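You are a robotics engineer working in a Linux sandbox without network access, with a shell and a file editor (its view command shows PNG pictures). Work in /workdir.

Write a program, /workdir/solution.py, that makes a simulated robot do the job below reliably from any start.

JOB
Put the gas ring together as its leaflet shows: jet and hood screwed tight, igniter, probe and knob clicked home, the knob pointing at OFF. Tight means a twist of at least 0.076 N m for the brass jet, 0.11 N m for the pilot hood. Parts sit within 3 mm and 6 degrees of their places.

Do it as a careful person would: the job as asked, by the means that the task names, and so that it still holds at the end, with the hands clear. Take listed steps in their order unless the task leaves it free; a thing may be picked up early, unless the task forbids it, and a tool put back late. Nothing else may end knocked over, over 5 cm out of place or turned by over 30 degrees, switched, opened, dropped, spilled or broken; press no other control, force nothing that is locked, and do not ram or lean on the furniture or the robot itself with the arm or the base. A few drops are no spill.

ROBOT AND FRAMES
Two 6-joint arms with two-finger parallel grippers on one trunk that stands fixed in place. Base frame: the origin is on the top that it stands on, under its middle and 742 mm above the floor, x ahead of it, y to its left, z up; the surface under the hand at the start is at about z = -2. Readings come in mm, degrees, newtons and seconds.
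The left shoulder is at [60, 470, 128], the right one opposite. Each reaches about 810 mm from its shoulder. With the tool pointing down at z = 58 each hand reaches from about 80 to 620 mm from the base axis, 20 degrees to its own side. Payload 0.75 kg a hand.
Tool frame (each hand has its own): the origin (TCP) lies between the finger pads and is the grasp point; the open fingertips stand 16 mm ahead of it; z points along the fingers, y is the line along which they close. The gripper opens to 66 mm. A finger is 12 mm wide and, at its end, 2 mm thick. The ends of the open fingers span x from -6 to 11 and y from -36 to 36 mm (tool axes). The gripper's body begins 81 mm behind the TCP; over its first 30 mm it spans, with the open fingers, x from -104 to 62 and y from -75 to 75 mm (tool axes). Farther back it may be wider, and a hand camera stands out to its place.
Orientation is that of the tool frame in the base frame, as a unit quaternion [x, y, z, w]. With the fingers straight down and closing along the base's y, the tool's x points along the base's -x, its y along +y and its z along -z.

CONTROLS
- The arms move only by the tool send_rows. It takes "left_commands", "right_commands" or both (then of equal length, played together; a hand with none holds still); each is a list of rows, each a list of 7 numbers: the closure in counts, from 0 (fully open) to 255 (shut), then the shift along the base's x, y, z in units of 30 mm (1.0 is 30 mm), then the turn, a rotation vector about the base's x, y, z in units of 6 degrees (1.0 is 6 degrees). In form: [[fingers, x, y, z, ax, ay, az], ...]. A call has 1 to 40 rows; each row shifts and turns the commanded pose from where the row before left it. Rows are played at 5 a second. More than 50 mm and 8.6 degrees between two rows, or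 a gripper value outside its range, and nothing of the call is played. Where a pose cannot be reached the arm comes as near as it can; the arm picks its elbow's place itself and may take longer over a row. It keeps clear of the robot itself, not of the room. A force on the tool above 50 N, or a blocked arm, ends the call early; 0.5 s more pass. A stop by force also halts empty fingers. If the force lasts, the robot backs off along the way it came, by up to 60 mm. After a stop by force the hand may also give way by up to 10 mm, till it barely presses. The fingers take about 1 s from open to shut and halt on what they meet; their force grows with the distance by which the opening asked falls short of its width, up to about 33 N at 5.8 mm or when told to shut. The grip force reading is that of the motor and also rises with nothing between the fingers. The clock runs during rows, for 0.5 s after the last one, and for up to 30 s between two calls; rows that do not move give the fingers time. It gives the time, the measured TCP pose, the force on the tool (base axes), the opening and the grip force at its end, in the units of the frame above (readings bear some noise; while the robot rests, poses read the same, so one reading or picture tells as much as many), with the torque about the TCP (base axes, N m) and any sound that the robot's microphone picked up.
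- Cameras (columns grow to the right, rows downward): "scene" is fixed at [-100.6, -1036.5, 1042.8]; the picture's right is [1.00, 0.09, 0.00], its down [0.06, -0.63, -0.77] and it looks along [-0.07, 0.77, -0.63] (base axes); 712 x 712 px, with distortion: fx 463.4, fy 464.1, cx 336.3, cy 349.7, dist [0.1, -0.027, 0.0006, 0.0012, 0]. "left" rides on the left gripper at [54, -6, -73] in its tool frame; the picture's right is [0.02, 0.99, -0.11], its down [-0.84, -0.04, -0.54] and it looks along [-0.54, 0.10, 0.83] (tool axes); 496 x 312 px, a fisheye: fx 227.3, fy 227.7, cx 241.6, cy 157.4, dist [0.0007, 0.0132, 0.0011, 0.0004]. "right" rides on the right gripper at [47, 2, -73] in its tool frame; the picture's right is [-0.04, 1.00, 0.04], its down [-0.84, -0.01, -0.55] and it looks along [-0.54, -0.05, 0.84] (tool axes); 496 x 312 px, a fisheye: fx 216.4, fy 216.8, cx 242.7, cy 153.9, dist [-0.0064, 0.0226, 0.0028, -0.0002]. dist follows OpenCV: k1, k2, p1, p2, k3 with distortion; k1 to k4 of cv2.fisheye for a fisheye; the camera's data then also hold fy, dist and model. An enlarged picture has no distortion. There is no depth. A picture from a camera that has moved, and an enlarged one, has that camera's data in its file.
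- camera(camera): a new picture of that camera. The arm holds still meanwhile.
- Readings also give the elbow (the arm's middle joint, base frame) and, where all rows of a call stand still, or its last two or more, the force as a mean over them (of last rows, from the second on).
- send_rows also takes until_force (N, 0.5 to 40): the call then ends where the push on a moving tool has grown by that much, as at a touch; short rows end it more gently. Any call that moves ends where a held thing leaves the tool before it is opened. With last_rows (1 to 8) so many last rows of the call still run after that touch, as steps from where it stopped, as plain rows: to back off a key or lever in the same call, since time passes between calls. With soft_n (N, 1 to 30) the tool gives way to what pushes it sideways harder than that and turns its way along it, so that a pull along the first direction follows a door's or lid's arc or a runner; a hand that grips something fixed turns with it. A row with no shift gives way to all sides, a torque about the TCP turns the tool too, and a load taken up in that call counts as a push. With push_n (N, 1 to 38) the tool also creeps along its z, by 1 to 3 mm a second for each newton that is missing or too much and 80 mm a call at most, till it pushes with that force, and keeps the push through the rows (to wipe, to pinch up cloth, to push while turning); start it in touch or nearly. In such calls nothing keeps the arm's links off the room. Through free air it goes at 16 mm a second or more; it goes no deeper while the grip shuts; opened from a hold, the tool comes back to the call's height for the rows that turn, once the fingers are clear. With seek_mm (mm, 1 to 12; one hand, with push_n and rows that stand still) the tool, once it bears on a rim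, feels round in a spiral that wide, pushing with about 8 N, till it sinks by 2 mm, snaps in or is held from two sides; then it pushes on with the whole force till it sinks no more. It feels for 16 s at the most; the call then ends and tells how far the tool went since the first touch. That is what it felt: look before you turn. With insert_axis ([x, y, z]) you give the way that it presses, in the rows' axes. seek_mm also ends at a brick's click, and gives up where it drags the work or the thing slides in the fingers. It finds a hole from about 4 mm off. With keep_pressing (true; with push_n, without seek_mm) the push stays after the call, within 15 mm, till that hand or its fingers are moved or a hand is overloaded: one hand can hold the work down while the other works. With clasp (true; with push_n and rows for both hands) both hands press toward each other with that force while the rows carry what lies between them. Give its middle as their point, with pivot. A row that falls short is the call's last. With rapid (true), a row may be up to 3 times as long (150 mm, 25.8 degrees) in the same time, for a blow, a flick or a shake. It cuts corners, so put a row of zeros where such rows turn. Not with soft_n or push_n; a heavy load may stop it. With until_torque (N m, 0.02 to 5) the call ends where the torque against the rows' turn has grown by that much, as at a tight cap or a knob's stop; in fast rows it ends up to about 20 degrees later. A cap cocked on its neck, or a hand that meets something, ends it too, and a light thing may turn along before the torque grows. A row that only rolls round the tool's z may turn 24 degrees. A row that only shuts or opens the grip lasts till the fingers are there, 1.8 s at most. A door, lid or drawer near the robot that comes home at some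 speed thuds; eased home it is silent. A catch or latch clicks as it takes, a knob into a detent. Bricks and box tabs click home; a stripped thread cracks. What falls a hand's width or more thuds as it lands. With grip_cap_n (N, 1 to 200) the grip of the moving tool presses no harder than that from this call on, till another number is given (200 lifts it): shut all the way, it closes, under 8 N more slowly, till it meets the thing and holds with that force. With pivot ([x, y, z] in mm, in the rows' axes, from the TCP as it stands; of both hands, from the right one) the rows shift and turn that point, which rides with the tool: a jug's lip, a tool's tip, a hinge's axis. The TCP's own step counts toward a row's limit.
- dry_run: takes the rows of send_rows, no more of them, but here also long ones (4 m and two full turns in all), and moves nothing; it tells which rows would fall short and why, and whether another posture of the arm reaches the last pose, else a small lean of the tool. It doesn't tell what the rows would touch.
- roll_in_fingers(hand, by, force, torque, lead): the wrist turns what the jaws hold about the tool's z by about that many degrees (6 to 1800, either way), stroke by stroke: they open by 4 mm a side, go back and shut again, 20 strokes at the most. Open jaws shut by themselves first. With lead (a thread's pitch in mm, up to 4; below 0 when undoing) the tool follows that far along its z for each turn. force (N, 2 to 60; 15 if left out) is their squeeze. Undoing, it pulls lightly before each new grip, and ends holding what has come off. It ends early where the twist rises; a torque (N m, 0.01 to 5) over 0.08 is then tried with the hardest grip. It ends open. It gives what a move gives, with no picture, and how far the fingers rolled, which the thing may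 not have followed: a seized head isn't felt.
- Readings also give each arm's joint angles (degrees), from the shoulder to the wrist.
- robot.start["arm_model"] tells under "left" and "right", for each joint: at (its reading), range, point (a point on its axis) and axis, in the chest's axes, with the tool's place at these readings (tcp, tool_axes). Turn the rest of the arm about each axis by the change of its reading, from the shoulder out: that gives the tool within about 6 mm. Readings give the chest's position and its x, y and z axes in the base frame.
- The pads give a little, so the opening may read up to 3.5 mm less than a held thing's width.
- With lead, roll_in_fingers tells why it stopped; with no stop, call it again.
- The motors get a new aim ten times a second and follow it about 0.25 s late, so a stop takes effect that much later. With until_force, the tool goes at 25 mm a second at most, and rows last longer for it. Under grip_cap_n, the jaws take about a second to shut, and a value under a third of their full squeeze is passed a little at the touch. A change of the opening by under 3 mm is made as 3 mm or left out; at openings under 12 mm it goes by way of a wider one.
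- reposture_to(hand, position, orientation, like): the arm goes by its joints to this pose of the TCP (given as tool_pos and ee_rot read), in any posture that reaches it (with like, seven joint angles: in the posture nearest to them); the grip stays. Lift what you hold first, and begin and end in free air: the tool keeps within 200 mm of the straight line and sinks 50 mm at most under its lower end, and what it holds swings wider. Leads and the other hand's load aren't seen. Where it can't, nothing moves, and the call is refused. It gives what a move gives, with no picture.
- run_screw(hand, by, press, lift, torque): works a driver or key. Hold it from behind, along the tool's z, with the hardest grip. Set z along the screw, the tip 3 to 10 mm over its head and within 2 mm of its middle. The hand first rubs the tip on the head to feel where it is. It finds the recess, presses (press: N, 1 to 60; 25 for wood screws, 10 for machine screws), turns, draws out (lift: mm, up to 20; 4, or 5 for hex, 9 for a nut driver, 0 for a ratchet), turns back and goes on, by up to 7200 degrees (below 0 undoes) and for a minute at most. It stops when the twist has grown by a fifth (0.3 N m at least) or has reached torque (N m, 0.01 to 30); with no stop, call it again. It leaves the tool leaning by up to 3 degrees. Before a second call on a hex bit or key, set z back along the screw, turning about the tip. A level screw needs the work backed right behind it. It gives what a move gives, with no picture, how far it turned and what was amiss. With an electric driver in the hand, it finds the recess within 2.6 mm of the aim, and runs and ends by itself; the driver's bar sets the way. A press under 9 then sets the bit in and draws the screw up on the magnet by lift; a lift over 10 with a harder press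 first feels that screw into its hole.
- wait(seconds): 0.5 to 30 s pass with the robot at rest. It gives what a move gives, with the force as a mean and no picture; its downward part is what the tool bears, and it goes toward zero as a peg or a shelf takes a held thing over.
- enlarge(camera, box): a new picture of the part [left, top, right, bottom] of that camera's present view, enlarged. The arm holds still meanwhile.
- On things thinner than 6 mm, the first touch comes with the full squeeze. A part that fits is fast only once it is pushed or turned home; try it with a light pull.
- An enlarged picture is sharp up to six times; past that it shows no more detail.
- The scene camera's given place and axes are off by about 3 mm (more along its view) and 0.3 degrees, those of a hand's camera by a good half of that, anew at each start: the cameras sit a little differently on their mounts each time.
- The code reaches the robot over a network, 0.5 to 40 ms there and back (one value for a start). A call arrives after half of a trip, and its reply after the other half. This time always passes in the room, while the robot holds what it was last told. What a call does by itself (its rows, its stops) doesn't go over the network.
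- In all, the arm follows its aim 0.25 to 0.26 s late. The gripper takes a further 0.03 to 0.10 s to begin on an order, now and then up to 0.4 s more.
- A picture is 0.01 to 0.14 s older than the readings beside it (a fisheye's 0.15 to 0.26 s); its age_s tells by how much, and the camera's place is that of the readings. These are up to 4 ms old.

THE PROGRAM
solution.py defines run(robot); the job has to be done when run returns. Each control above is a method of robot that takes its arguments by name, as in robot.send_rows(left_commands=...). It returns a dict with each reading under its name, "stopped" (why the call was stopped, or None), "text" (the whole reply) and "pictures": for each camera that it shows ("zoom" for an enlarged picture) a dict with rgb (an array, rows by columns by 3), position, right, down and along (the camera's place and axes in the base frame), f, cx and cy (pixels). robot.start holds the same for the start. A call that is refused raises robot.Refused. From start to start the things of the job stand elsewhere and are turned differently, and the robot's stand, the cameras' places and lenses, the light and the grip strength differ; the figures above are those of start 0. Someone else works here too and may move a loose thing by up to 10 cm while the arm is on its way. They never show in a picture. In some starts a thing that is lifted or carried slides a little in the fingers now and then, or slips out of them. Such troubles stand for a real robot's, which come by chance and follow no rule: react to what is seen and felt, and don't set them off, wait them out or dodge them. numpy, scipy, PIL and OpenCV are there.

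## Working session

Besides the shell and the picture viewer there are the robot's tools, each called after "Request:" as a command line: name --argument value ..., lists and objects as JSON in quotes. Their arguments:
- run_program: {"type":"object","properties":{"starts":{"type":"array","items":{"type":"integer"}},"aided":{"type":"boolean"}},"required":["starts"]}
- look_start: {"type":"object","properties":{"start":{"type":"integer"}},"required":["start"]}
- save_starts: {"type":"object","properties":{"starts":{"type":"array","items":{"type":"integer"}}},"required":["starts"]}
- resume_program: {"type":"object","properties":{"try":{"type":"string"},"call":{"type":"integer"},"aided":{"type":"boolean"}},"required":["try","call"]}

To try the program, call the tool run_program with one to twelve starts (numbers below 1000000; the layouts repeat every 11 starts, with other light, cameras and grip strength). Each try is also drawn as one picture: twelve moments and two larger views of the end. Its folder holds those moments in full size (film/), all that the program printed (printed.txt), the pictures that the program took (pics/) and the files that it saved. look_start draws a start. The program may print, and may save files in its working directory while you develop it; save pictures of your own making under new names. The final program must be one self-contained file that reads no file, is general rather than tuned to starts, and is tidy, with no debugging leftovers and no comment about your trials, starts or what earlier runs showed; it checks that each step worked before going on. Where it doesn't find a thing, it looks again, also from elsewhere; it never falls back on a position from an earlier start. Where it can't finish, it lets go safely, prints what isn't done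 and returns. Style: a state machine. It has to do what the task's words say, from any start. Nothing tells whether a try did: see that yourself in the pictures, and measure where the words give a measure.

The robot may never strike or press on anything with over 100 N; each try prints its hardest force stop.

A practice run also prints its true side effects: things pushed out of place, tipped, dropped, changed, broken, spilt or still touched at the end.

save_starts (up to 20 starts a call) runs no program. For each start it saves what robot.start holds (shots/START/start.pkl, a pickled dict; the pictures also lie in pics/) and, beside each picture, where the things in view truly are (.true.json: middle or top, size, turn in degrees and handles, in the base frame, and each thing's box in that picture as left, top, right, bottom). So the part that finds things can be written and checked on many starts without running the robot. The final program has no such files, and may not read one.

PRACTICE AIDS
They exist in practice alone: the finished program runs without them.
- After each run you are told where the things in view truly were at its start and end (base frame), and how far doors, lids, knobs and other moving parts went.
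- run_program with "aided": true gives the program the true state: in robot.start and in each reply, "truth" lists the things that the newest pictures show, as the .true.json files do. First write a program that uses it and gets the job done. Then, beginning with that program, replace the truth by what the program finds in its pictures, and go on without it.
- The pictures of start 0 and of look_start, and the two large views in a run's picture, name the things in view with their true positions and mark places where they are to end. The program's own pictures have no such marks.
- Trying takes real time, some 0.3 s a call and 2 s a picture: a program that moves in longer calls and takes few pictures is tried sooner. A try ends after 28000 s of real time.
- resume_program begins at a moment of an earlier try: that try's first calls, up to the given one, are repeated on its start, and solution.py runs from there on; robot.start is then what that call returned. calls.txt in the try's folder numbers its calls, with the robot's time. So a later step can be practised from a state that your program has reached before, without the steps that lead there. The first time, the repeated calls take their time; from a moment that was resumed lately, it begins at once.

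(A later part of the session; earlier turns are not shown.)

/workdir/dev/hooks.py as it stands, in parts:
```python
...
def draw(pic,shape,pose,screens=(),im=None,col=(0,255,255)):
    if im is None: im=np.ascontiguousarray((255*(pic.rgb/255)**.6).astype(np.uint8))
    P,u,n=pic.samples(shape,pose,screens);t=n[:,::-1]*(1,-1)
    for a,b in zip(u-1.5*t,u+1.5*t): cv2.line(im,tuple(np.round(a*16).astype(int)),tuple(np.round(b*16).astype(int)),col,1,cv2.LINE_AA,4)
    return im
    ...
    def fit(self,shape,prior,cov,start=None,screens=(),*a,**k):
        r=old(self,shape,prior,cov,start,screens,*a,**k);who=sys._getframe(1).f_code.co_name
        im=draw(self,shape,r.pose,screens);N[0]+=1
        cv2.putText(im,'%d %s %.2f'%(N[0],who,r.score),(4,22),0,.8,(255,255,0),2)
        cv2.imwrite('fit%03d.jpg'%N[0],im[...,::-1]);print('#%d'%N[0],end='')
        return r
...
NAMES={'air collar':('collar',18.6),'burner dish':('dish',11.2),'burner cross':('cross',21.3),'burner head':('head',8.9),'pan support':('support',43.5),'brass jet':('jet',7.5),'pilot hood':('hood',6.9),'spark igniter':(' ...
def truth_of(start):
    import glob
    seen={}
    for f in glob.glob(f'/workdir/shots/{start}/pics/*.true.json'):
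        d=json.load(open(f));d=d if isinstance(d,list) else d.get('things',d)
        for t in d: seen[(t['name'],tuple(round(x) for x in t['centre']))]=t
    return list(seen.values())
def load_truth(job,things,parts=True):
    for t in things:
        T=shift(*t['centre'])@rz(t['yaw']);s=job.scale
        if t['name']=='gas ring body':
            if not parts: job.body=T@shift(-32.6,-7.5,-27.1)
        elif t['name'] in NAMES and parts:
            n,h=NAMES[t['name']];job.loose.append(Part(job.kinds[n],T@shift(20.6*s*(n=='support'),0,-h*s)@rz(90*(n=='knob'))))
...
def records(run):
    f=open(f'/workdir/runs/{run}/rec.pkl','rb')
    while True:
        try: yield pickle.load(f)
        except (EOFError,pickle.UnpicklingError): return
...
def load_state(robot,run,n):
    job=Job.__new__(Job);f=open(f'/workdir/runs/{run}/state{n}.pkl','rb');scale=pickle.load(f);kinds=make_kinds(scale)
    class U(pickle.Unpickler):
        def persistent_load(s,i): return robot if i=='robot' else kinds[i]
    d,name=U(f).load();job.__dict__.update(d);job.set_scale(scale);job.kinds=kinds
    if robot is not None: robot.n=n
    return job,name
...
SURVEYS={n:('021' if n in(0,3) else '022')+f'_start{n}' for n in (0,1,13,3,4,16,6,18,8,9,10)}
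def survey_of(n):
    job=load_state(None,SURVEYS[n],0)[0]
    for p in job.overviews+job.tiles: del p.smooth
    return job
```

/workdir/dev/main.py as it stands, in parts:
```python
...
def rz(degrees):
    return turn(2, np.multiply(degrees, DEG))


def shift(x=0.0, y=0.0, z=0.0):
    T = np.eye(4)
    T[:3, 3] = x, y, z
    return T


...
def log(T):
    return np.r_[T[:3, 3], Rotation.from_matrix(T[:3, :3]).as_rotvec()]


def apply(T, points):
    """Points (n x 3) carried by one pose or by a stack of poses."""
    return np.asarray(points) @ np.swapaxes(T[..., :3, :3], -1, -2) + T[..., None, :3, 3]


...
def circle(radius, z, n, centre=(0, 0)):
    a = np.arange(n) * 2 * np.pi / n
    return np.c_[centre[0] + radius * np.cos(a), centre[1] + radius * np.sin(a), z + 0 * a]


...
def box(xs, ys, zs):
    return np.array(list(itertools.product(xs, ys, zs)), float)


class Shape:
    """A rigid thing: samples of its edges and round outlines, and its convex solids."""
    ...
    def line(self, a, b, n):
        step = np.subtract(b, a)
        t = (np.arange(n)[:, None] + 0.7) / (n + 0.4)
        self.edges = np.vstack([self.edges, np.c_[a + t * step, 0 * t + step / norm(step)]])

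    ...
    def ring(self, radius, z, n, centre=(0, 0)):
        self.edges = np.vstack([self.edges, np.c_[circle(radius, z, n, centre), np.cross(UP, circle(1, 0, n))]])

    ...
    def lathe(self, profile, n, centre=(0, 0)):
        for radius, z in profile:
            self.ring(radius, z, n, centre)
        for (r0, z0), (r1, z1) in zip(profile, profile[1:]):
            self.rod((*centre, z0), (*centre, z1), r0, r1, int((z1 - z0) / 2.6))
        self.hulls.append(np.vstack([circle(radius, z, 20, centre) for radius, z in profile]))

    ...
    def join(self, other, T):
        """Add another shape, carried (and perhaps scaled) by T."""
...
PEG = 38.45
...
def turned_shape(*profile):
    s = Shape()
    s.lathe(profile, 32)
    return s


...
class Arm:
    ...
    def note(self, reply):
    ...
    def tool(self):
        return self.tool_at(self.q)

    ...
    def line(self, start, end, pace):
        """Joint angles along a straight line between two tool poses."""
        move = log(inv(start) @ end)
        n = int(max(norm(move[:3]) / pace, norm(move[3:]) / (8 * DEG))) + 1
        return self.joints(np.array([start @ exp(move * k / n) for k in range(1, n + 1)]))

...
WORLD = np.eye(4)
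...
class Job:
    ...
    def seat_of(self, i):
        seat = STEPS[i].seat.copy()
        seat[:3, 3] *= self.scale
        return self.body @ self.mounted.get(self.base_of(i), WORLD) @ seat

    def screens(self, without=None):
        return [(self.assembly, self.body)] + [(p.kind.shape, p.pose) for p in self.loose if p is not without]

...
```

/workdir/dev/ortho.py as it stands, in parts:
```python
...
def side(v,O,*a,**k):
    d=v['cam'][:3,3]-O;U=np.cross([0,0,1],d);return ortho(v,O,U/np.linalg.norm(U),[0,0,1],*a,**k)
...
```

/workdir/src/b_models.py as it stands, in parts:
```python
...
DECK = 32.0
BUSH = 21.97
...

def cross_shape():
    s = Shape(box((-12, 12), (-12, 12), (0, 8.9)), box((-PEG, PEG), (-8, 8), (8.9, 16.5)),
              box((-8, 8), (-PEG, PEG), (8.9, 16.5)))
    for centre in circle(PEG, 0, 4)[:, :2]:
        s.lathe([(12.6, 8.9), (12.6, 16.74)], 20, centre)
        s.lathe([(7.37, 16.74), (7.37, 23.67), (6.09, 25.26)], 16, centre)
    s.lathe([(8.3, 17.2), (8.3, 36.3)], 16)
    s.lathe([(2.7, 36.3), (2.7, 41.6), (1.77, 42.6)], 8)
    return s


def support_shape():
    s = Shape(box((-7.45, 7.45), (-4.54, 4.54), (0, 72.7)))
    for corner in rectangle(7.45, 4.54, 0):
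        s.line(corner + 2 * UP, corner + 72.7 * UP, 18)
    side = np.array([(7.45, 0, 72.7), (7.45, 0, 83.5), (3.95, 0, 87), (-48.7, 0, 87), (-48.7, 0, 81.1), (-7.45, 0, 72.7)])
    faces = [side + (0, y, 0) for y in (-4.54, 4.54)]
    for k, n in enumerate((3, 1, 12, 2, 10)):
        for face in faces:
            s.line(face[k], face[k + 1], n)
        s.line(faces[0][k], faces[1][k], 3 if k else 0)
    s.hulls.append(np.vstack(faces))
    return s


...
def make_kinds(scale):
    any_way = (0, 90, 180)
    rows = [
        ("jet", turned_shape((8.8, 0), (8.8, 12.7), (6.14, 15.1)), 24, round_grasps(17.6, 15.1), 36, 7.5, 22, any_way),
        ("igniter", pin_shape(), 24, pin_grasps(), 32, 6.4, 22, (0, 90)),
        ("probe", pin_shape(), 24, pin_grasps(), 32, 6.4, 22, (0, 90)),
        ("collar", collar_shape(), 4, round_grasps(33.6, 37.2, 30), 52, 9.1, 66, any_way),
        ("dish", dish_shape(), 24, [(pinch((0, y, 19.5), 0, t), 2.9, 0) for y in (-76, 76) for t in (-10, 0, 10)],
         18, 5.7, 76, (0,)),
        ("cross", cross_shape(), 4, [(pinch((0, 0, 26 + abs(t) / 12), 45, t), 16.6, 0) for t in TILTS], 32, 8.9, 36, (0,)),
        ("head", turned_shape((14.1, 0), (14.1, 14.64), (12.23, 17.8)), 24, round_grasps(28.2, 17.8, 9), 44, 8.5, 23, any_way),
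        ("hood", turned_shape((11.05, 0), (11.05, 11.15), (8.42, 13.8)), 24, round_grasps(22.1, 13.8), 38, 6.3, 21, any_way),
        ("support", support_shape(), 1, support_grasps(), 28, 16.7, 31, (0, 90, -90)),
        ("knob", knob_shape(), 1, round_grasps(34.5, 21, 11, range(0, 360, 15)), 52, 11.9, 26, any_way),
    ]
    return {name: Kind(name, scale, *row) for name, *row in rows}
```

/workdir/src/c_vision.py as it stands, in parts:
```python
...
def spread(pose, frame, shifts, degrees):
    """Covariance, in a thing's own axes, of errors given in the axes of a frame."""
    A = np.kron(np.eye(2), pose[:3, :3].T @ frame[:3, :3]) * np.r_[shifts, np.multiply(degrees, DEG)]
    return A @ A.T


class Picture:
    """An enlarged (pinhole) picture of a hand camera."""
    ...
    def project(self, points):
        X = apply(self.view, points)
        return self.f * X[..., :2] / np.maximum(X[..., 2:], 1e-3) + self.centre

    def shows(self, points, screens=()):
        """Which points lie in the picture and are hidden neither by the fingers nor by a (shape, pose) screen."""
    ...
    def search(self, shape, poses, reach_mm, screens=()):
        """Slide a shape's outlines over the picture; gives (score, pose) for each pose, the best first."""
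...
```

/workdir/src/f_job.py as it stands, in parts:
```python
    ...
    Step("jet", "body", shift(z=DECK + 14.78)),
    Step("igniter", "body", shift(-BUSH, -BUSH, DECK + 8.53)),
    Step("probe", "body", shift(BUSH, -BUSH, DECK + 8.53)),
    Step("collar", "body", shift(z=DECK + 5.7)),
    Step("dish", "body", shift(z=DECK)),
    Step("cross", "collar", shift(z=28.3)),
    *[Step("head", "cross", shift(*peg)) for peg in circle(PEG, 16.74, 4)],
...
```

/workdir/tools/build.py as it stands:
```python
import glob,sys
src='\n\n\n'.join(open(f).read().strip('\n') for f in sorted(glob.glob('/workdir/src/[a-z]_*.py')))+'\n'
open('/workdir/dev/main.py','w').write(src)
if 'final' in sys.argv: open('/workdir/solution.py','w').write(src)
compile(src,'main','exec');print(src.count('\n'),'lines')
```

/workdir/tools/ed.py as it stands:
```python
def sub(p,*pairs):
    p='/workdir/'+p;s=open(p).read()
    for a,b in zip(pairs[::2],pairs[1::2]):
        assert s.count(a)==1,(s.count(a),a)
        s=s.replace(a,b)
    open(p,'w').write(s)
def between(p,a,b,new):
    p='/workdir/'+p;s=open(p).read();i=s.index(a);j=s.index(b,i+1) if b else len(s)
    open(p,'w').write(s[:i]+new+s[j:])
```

View /workdir/pics/m.png

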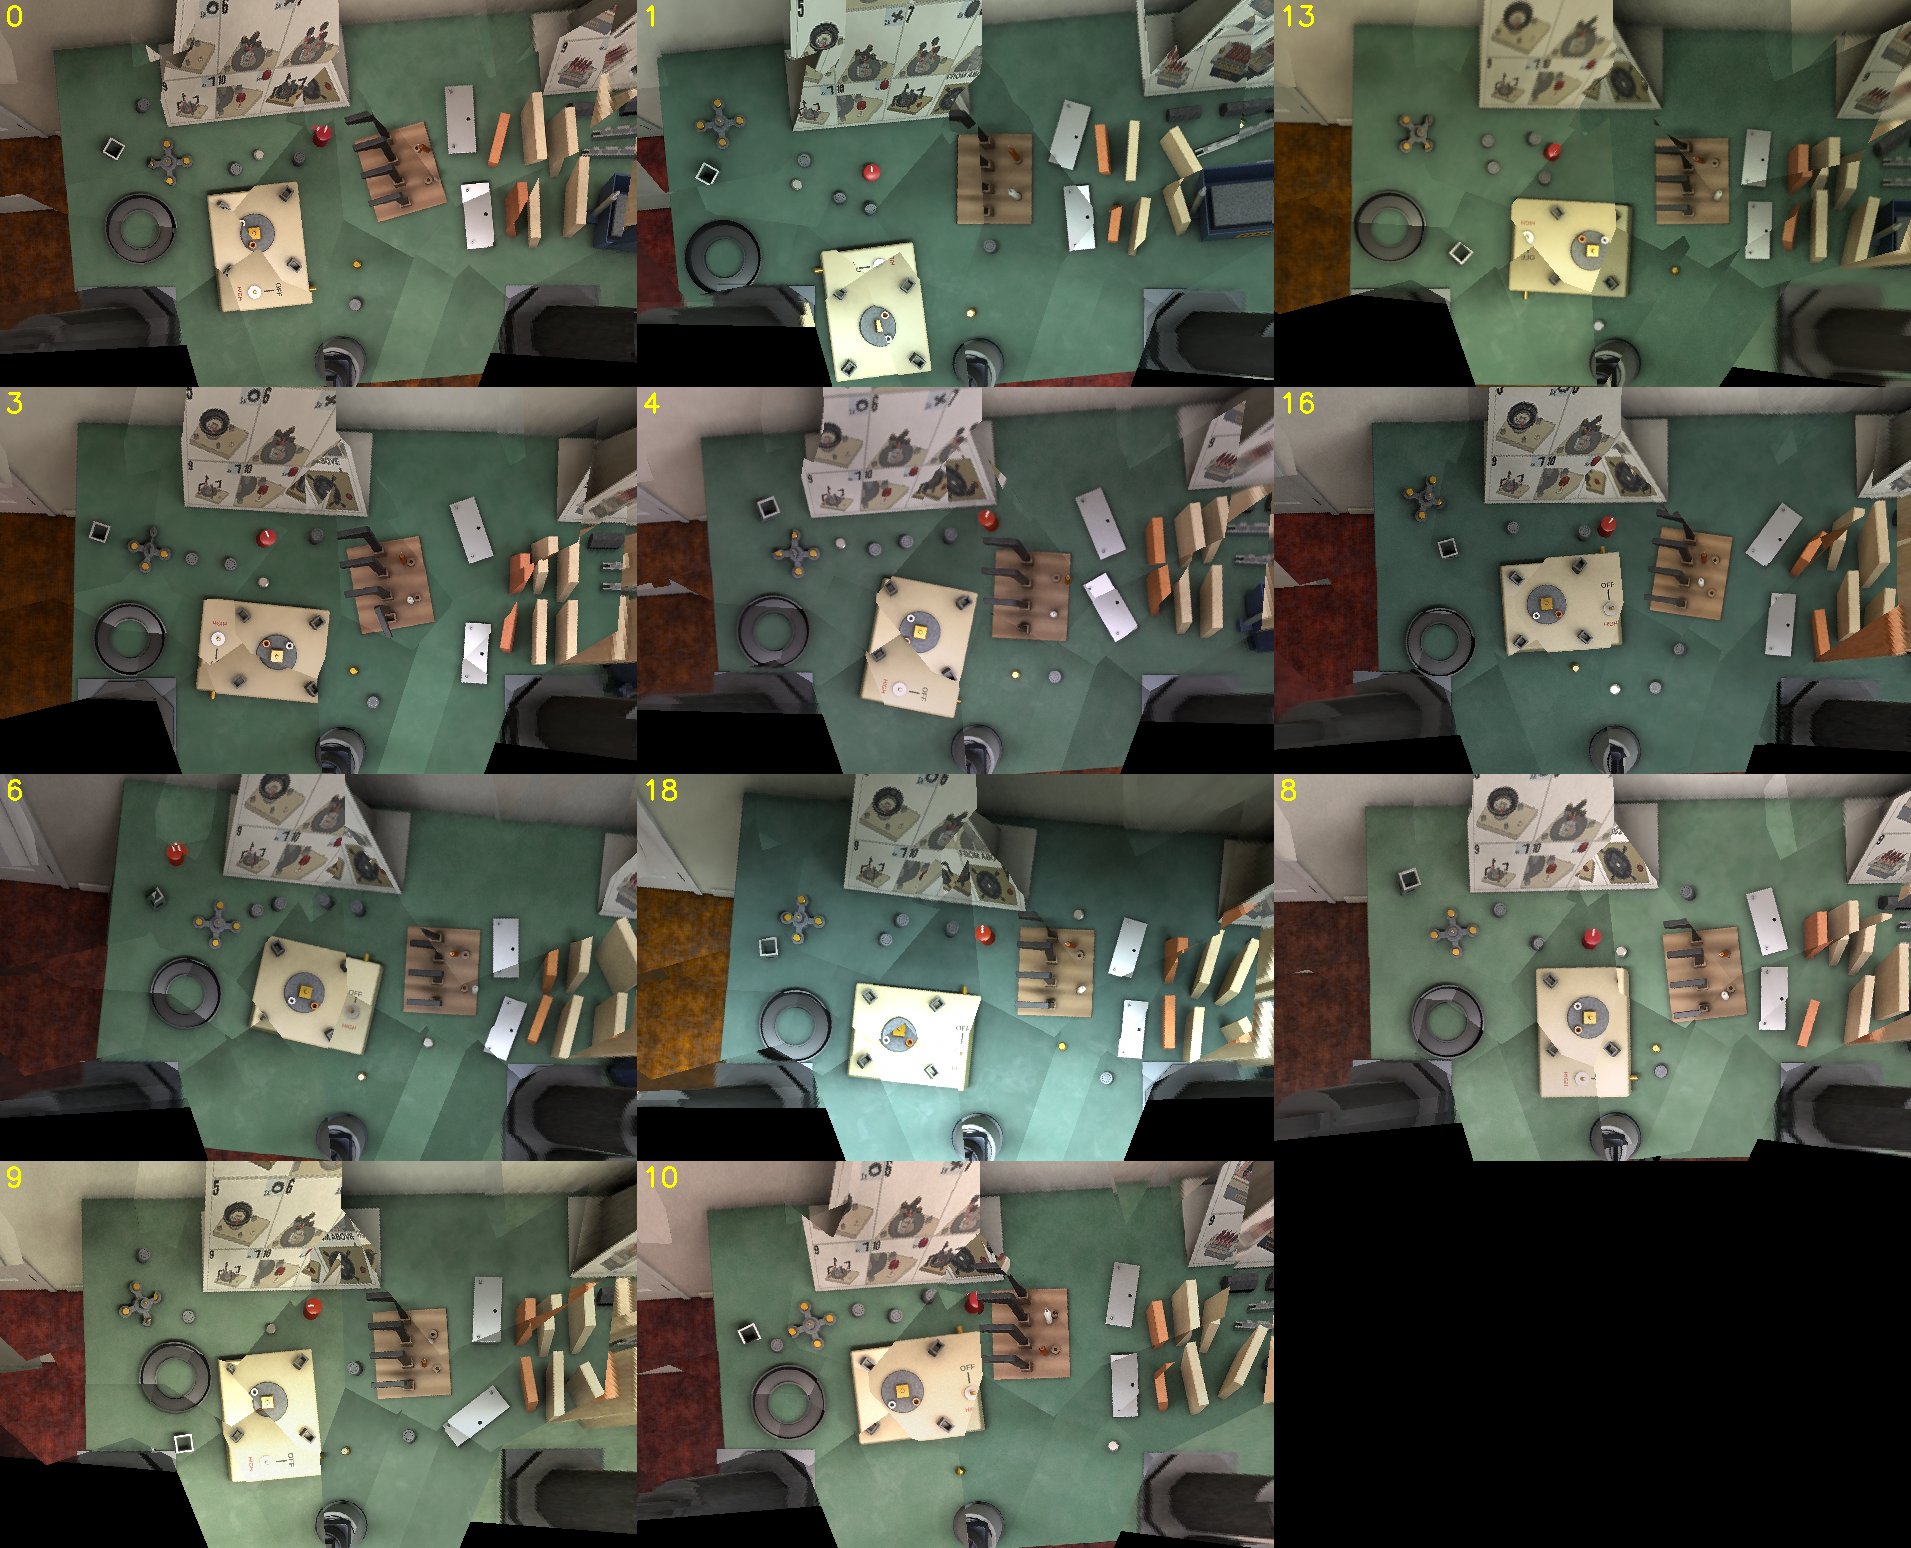

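```bash
cd /workdir
cat > dev/mktruth.py <<'E'
import re,glob,json
from hooks import *
out={}
for n in range(20):
    out[n]=truth_of(n)
    print(n,len(out[n]),[ (t['centre'],t['yaw']) for t in out[n] if t['name']=='gas knob'],set(t['name'] for t in out[n])-set(NAMES))
E
cd dev; python3 mktruth.py | cut -c1-150; cat > t.py <<'E'
from hooks import *
import collections
for n in SURVEYS:
    job=survey_of(n);load_truth(job,truth_of(n));S=collections.defaultdict(list);SC=collections.defaultdict(list)
    for p in job.tiles:
        L=np.log(p.smooth);C=np.dstack([L[...,0]-L[...,1],L[...,2]-L[...,1],L[...,1]])
        g=C[C[...,0]<-.12];t=np.median(g,0) if len(g)>5000 else None
        if t is None: continue
        S['table'].append(t)
        for part in job.loose:
            sh=part.kind.shape;m=apply(part.pose,[sh.middle])
            if p.shows(m,job.screens(part))[0] and p.f/norm(m[0]-p.camera[:3,3])>.9:
                s,T=p.search(sh,[part.pose],12)[0];f=p.fit(sh,T,spread(T,WORLD,(9,9,4),(.3,.3,3)),reach=6)
                P=apply(f.pose,part.kind.skin*.8+.2*sh.middle if part.kind.name not in('support','dish') else part.kind.skin);P=P[p.shows(P)]
                u=p.project(P).round().astype(int);c=np.median(C[u[:,1],u[:,0]],0);c[2]-=t[2];S[part.kind.name].append(c);SC[part.kind.name].append(f.score)
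    print(n,' '.join('%s %d %s'%(k[:4],len(v),(np.median(v,0)*100).round().astype(int).tolist()) for k,v in sorted(S.items())).replace(', ',','))
E
python3 t.py
```

```text
0 16 [] {'gas ring body'}
1 16 [] {'gas ring body'}
2 16 [] {'gas ring body'}
3 16 [] {'gas ring body'}
4 16 [] {'gas ring body'}
5 16 [] {'gas ring body'}
6 16 [] {'gas ring body'}
7 16 [] {'gas ring body'}
8 16 [] {'gas ring body'}
9 16 [] {'gas ring body'}
10 16 [] {'gas ring body'}
11 16 [] {'gas ring body'}
12 16 [] {'gas ring body'}
13 16 [] {'gas ring body'}
14 16 [] {'gas ring body'}
15 16 [] {'gas ring body'}
16 16 [] {'gas ring body'}
17 16 [] {'gas ring body'}
18 16 [] {'gas ring body'}
19 16 [] {'gas ring body'}
0 coll 6 [-5,-10,-31] cros 8 [3,-3,-19] dish 4 [5,-4,-40] head 16 [3,-2,-15] hood 7 [8,-11,34] igni 4 [6,-6,32] jet 4 [25,-62,-7] prob 4 [56,-51,-81] supp 9 [10,-8,-76] tabl 47 [-15,-19,485]
1 coll 4 [-16,-9,-18] cros 3 [-9,-2,-7] dish 2 [-6,-1,-37] head 27 [-10,-2,-5] hood 6 [-5,-11,37] igni 4 [-4,-7,43] jet 6 [3,-67,3] prob 2 [51,-66,-61] supp 15 [4,-9,-75] tabl 48 [-25,-14,486]
13 coll 1 [-6,-17,-15] cros 3 [0,-13,-18] dish 1 [1,-11,-53] head 15 [-1,-13,-9] hood 3 [0,-16,25] igni 5 [-2,-17,42] jet 5 [15,-66,13] prob 6 [44,-51,-57] supp 23 [3,-17,-57] tabl 48 [-21,-23,484]
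3 coll 3 [-3,-10,-18] cros 2 [2,-2,-9] dish 2 [4,-2,-35] head 13 [2,-2,-7] hood 5 [7,-9,46] igni 3 [3,-3,48] jet 4 [22,-73,10] prob 3 [59,-49,-62] supp 11 [12,-5,-66] tabl 48 [-20,-16,471]
4 coll 4 [-4,-2,-23] cros 6 [2,5,0] dish 4 [4,4,-38] head 18 [2,5,3] hood 5 [6,-2,42] igni 7 [5,1,36] jet 4 [17,-61,4] prob 6 [42,-56,-45] supp 22 [12,-5,-49] tabl 46 [-15,-8,471]
16 coll 2 [-6,-4,-3] cros 3 [-1,-1,-16] dish 2 [1,0,-29] head 21 [-1,1,6] hood 8 [0,-3,43] igni 8 [3,-4,52] jet 5 [20,-74,-10] prob 7 [56,-53,-52] supp 25 [7,-8,-56] tabl 48 [-21,-9,469]
6 coll 4 [-10,-7,-32] cros 7 [-1,1,-17] dish 6 [1,1,-51] head 10 [-1,2,-9] hood 3 [0,-1,22] igni 2 [-1,-1,34] jet 4 [11,-61,12] prob 4 [54,-61,-64] supp 12 [6,-5,-68] tabl 46 [-21,-15,482]
18 coll 2 [-16,-5,-12] cros 2 [-9,3,-6] dish 2 [-8,3,-28] head 12 [-10,2,-10] hood 1 [-2,-11,47] igni 2 [-3,-5,41] jet 5 [4,-58,-10] prob 3 [49,-58,-68] supp 15 [4,-7,-69] tabl 48 [-25,-4,504]
8 coll 3 [-6,-7,-49] cros 8 [1,0,-26] dish 3 [3,0,-48] head 19 [1,1,-18] hood 3 [6,-6,30] igni 5 [5,-3,28] jet 6 [16,-59,12] prob 6 [56,-51,-61] supp 25 [-9223372036854775808,-9223372036854775808,-9223372036854775808] tabl 46 [-14,-15,503]
9 coll 2 [-3,-12,-26] cros 6 [0,-8,-13] dish 7 [1,-7,-61] head 28 [-1,-7,-12] hood 7 [2,-14,14] igni 9 [1,-8,38] jet 6 [5,-64,-11] prob 9 [46,-53,-62] supp 24 [3,-13,-68] tabl 48 [-13,-21,502]
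10 coll 5 [-4,-10,-31] cros 6 [5,-2,-9] dish 6 [7,-2,-39] head 21 [5,-2,-12] hood 4 [0,-2,53] igni 5 [5,-3,38] jet 7 [6,-43,18] prob 6 [63,-48,-70] supp 17 [9,-6,-68] tabl 47 [-15,-15,498]
numpy/_core/fromnumeric.py:3860: RuntimeWarning: Mean of empty slice.
  return _methods._mean(a, axis=axis, dtype=dtype,
numpy/_core/_methods.py:136: RuntimeWarning: invalid value encountered in divide
  ret = um.true_divide(
/workdir/dev/t.py:16: RuntimeWarning: invalid value encountered in cast
  print(n,' '.join('%s %d %s'%(k[:4],len(v),(np.median(v,0)*100).round().astype(int).tolist()) for k,v in sorted(S.items())).replace(', ',','))
```

```bash
cd /workdir && cat >> dev/hooks.py <<'E'
def states_of(run):
    import glob
    return sorted(int(f.split('state')[-1][:-4]) for f in glob.glob(f'/workdir/runs/{run}/state*.pkl'))
def pics_of(run,first=None):
    S=states_of(run);n0=S[0] if first is None else first;job=None
    for i,(name,k,r) in enumerate(records(run)):
        n=n0+i
        if name=='enlarge' and job:
            yield n,state,job,Picture(r['pictures']['zoom'],job.arms[k['camera']=='right'])
        elif job:
            for a in job.arms: a.note(r)
        if n in S: job,state=load_state(None,run,n)
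def ortho(p,T,half,res=.1):
    a=np.arange(-half,half,res);X,Y=np.meshgrid(a,-a)
    u=p.project(apply(T,np.stack([X,Y,0*X],-1).reshape(-1,3))).reshape(len(a),len(a),2).astype(np.float32)
    return cv2.remap(p.rgb,u,None,cv2.INTER_LINEAR)
def grid(ims,cols,out='/workdir/pics/m.png',size=None):
    if size: ims=[cv2.resize(i,(size,size*i.shape[0]//i.shape[1]),interpolation=cv2.INTER_AREA) for i in ims]
    ims=list(ims)+[0*ims[0]]*(-len(ims)%cols)
    cv2.imwrite(out,np.vstack([np.hstack(ims[i:i+cols]) for i in range(0,len(ims),cols)])[...,::-1])
E
cd dev; cat > t.py <<'E'
from hooks import *
ims=[]
for n,state,job,p in pics_of('020_start0'):
    k=job.part.kind.name if job.part else ''
    if state=='approach' and k in('head','cross'):
        sh=job.part.kind.shape;T=p.search(sh,[job.part.pose],12)[0][1];T=p.fit(sh,T,spread(T,WORLD,(9,9,2),(.3,.3,3))).pose
        if k=='head':
            im=ortho(p,T@shift(z=17.8),16);g=im.mean(2);m=(g<.55*np.median(g[110:210,110:210])).astype(np.uint8)
            c,l,st,ce=cv2.connectedComponentsWithStats(m);ce=(ce-160)/10;r=norm(ce,axis=1);ok=(abs(r-8.3)<1.5)&(st[:,4]>80)&(st[:,4]<600)
            print(n,ok.sum(),ce[ok].mean(0),norm(ce[ok]-ce[ok].mean(0),axis=1).mean(),np.sqrt(st[ok,4].mean()/np.pi)/10)
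        else: ims+=[ortho(p,T@shift(z=16.74),55,.2),cv2.resize(draw(p,sh,T),(550,550))]
    if state=='release' and k=='cross':
        T=job.arm.tool@inv(job.grasp);T=job.seat_of(5)@shift(z=3.1);sh=job.part.kind.shape;T=p.fit(sh,T,spread(T,WORLD,(9,9,2),(.3,.3,3))).pose;ims+=[ortho(p,T@shift(z=16.74),55,.2)]
for im in ims[0:1]+ims[2:3]+ims[4:]:
    for r in (15,20): cv2.circle(im,(275,275),r*5,(255,0,0),1)
    for y in (-25,25): cv2.line(im,(0,275+y),(550,275+y),(255,255,0),1)
grid(ims,3)
E
python3 t.py
```

```text
470 10 [ 1.21 -1.16] 7.825495690755616 0.8522811509539621
473 6 [ 1.41 -5.04] 5.819108020570667 0.8842970581530729
519 5 [5.28 2.86] 4.989080749787421 0.7225151993843567
522 4 [ 6.61 -1.9 ] 4.06024872421748 0.7933837658588976
573 8 [3.32 0.81] 7.1043438245165635 0.9257696087849592
576 11 [ 0.77 -0.04] 8.0092735146869 0.9155940646152001
```

View /workdir/pics/m.png

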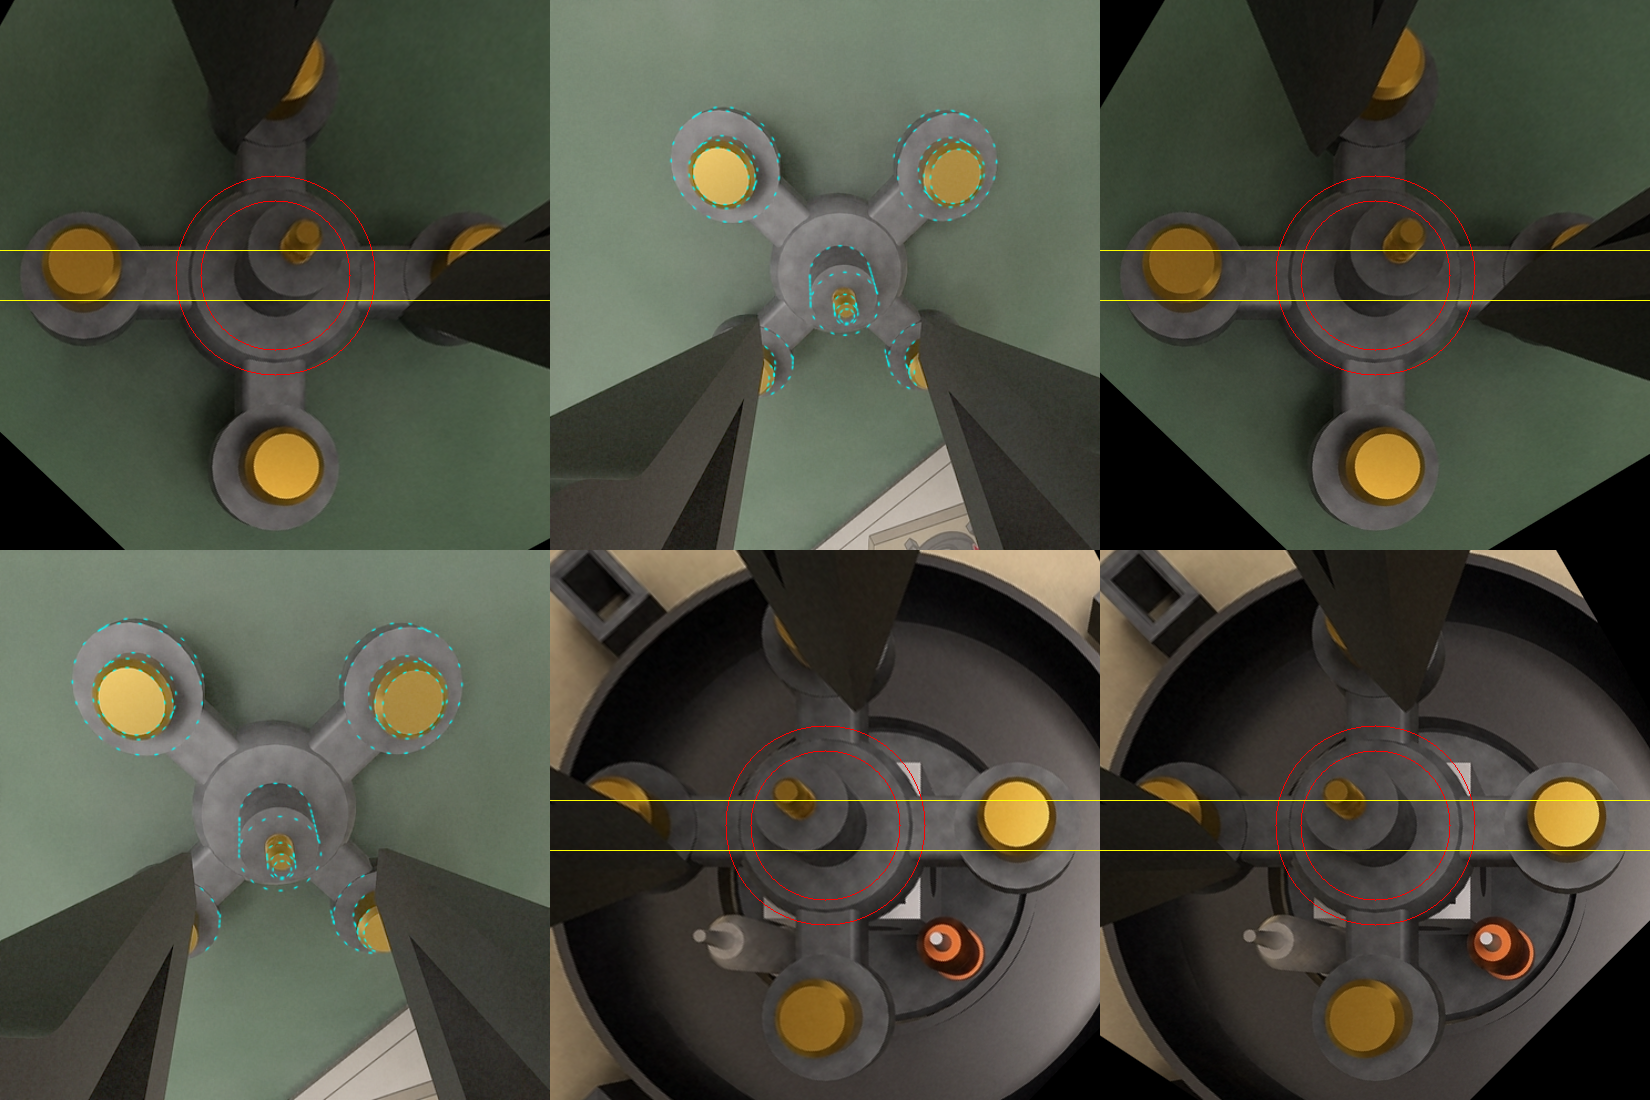

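```bash
cd /workdir/dev; cat > tune.py <<'E'
from hooks import *
def cross(x):
    s = Shape(box((-12, 12), (-12, 12), (0, 5.8)))
    for centre in circle(PEG, 0, 4)[:, :2]:
        s.lathe([(12.6, x[6]), (12.6, 16.74)], 20, centre)
        s.lathe([(7.37, 16.74), (7.37, 23.67), (6.09, 25.26)], 16, centre)
    for T in rz([0,90,180,270]):
        s.hulls.append(apply(T,box((16,28),(-x[3],x[3]),(x[4],x[5]))))
        for y,z in itertools.product((-x[3],x[3]),(x[4],x[5])): s.line(*apply(T,[(16.5,y,z),(27,y,z)]),3)
    s.lathe([(x[0], 5.8), (x[0], x[1]),(x[2],x[7])], 32)
    s.lathe([(8.3, x[7]), (8.3, 36.3)], 16)
    s.lathe([(2.7, 36.3), (2.7, 41.6), (1.77, 42.6)], 8)
    return s
def head(x):
    s=turned_shape((x[0], 0), (x[0], x[1]), (x[2], x[3]))
    for c in circle(x[4],0,12)[:,:2]: s.ring(x[5],x[3]+x[6],6,c)
    return s
D={'head':[],'cross':[]}
X={'head':np.array([14.1,14.64,12.23,17.8,8.1,.95,.1]),'cross':np.array([17.2,14.8,14.7,6.2,8.9,15.5,8.9,17.2])}
for n,state,job,p in pics_of('020_start0'):
    k=job.part.kind.name if job.part else ''
    if state in('approach','take') and k in D:
        sh=globals()[k](X[k]);T=p.search(job.part.kind.shape,[job.part.pose],12)[0][1]
        f=max((p.fit(sh,T@rz(a),spread(T,WORLD,(9,9,2),(.3,.3,5))) for a in range(0,30 if k=='head' else 1,5)),key=lambda f:f.score);D[k].append((p,f.pose))
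for k in D:
    def sc(x):
        sh=globals()[k](x);return np.mean([p.fit(sh,T,spread(T,WORLD,(2,2,.5),(.3,.3,3)),reach=4).score for p,T in D[k]])
    x=X[k];b=sc(x);print(k,b,len(D[k]))
    for st in (.4,.2,.08):
        for i in range(len(x)):
            for d in (st,-st):
                while True:
                    y=x.copy();y[i]+=d;s=sc(y)
                    if s>b: x,b=y,s
                    else: break
    print(x,b)
E
time python3 tune.py
```

```text
head 0.6538230898277312 9
[14.18 14.72 12.23 17.8   8.1   0.87  0.3 ] 0.6673422611460428
cross 0.59797889292962 3
[17.6  15.   15.18  6.    5.22 16.3   8.9  17.2 ] 0.6211637166914113
real	0m16.673s
user	0m16.688s
sys	0m0.136s
```

```bash
cd /workdir && cat > /tmp/e.py <<'E'
import sys; sys.path.insert(0,'/workdir/tools')
from ed import *
between('src/b_models.py','def cross_shape','def support_shape','''def cross_shape():
    s = Shape(box((-12, 12), (-12, 12), (0, 5.8)))
    for T in rz([0, 90, 180, 270]):
        s.lathe([(12.6, 8.9), (12.6, 16.74)], 20, PEG * T[:2, 0])
        s.lathe([(7.37, 16.74), (7.37, 23.67), (6.09, 25.26)], 16, PEG * T[:2, 0])
        s.hulls.append(apply(T, box((16, 28), (-6, 6), (6, 16.3))))
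        for y, z in itertools.product((-6, 6), (6, 16.3)):
            s.line(*apply(T, [(16.5, y, z), (27, y, z)]), 3)
    s.lathe([(17.6, 5.8), (17.6, 15.0), (15.2, 17.2)], 32)
    s.lathe([(8.3, 17.2), (8.3, 36.3)], 16)
    s.lathe([(2.7, 36.3), (2.7, 41.6), (1.77, 42.6)], 8)
    return s


def head_shape():
    s = turned_shape((14.15, 0), (14.15, 14.7), (12.23, 17.8))
    for centre in circle(8.1, 0, 12)[:, :2]:
        s.ring(0.88, 18.05, 6, centre)
    return s


''')
sub('src/b_models.py','turned_shape((14.1, 0), (14.1, 14.64), (12.23, 17.8))','head_shape()','32, 8.9, 36, (0,))','32, 5.8, 33, (0,))')
sub('src/f_job.py','shift(z=28.3)','shift(z=31.4)','''"igniter", "body", shift(-BUSH, -BUSH, DECK + 8.53''','''"igniter", "body", shift(-BUSH, -BUSH, DECK + 7.6''','shift(BUSH, -BUSH, DECK + 8.53','shift(BUSH, -BUSH, DECK + 7.6')
E
grep -q head_shape src/b_models.py || python3 /tmp/e.py; python3 tools/build.py
cd dev; cat > t.py <<'E'
from hooks import *
import collections
KN={0:(494,41,9),1:(418,244,3),8:(434,59,3),3:(472,164,6),18:(445,-20,7)}
ALL=collections.defaultdict(list)
def tints(p):
    L=np.log(cv2.GaussianBlur(p.rgb.astype(np.float32),(0,0),1.5)+10);return L[...,::2]-L[...,1:2]
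for n in SURVEYS:
    job=survey_of(n);load_truth(job,truth_of(n)+([dict(name='gas knob',centre=KN[n],yaw=0)] if n in KN else []))
    for arm in job.arms:
        ps=[p for p in job.tiles if p.arm is arm];T=[]
        for p in ps:
            C=tints(p);g=C[(C[...,0]<-.1)&(C[...,1]<0.05)]
            if len(g)>20000: T.append(np.median(g,0))
        t=np.median(T,0);print(n,arm.side[0],t,np.std(T,0),end=' | ')
        for p in ps:
            C=tints(p)-t;g=C[norm(C,axis=2)<.1];ALL['table']+=list(g[::500])
            for part in job.loose:
                sh=part.kind.shape;m=apply(part.pose,[sh.middle])
                if p.shows(m,job.screens(part))[0] and p.f/norm(m[0]-p.camera[:3,3])>.9:
                    s,T=p.search(sh,[part.pose],10)[0]
                    P=np.vstack([h.mean(0)+.6*(h-h.mean(0)) for h in sh.hulls]);P=apply(T,P);P=P[p.shows(P)]
                    u=p.project(P).round().astype(int);ALL[part.kind.name]+=list(C[u[:,1],u[:,0]])
                    if part.kind.name=='support':
                        P=apply(T,[(25,20,0),(25,-20,0)]);P=P[p.shows(P,job.screens())];u=p.project(P).round().astype(int);ALL['tray']+=list(C[u[:,1],u[:,0]])
            P=apply(job.body,circle(60,32,12));P=P[p.shows(P)];u=p.project(P).round().astype(int);ALL['body']+=list(C[u[:,1],u[:,0]])
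    print()
for k,v in ALL.items(): print(k,*np.percentile(v,[10,25,50,75,90],axis=0).T)
E
python3 t.py
```

```text
1158 lines
0 l [-0.17 -0.22] [0.   0.01] | 0 r [-0.18 -0.2 ] [0.01 0.  ] | 
1 l [-0.29 -0.16] [0. 0.] | 1 r [-0.28 -0.15] [0.01 0.  ] | 
13 l [-0.22 -0.27] [0.01 0.  ] | 13 r [-0.28 -0.25] [0.01 0.  ] | 
3 l [-0.22 -0.2 ] [0.01 0.01] | 3 r [-0.26 -0.16] [0.01 0.01] | 
4 l [-0.17 -0.09] [0.01 0.01] | 4 r [-0.18 -0.09] [0.01 0.  ] | 
16 l [-0.25 -0.1 ] [0.01 0.01] | 16 r [-0.24 -0.11] [0.01 0.01] | 
6 l [-0.22 -0.18] [0.01 0.  ] | 6 r [-0.26 -0.15] [0.01 0.  ] | 
18 l [-0.28 -0.04] [0.01 0.01] | 18 r [-0.28 -0.05] [0.   0.01] | 
8 l [-0.15 -0.18] [0.   0.01] | 8 r [-0.16 -0.17] [0.01 0.01] | 
9 l [-0.14 -0.24] [0.   0.01] | 9 r [-0.17 -0.19] [0.   0.01] | 
10 l [-0.17 -0.19] [0.   0.01] | 10 r [-0.23 -0.16] [0.01 0.01] | 
table [-0.02 -0.01 -0.    0.01  0.03] [-0.02 -0.01  0.    0.01  0.02]
dish [0.14 0.17 0.22 0.24 0.26] [0.1  0.14 0.16 0.19 0.22]
body [0.22 0.26 0.28 0.3  0.34] [-0.1  -0.07 -0.02  0.    0.04]
collar [0.03 0.06 0.12 0.19 0.23] [0.   0.04 0.07 0.1  0.13]
cross [0.18 0.22 0.4  0.46 0.49] [-0.76 -0.65 -0.46  0.14  0.19]
head [0.14 0.17 0.19 0.22 0.23] [0.11 0.13 0.15 0.18 0.2 ]
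hood [0.16 0.21 0.24 0.26 0.28] [0.03 0.07 0.1  0.12 0.15]
support [0.19 0.22 0.26 0.33 0.38] [-0.03  0.03  0.09  0.14  0.17]
tray [0.35 0.39 0.42 0.46 0.49] [-0.18 -0.09 -0.06 -0.04 -0.03]
knob [0.77 1.04 1.24 1.36 1.41] [-0.36  0.08  0.13  0.19  0.24]
jet [0.2  0.28 0.36 0.44 0.48] [-0.81 -0.7  -0.58 -0.42  0.02]
igniter [0.19 0.22 0.25 0.29 0.32] [0.02 0.06 0.09 0.12 0.14]
probe [0.36 0.55 0.75 0.88 1.  ] [-0.75 -0.61 -0.49 -0.17  0.  ]
```

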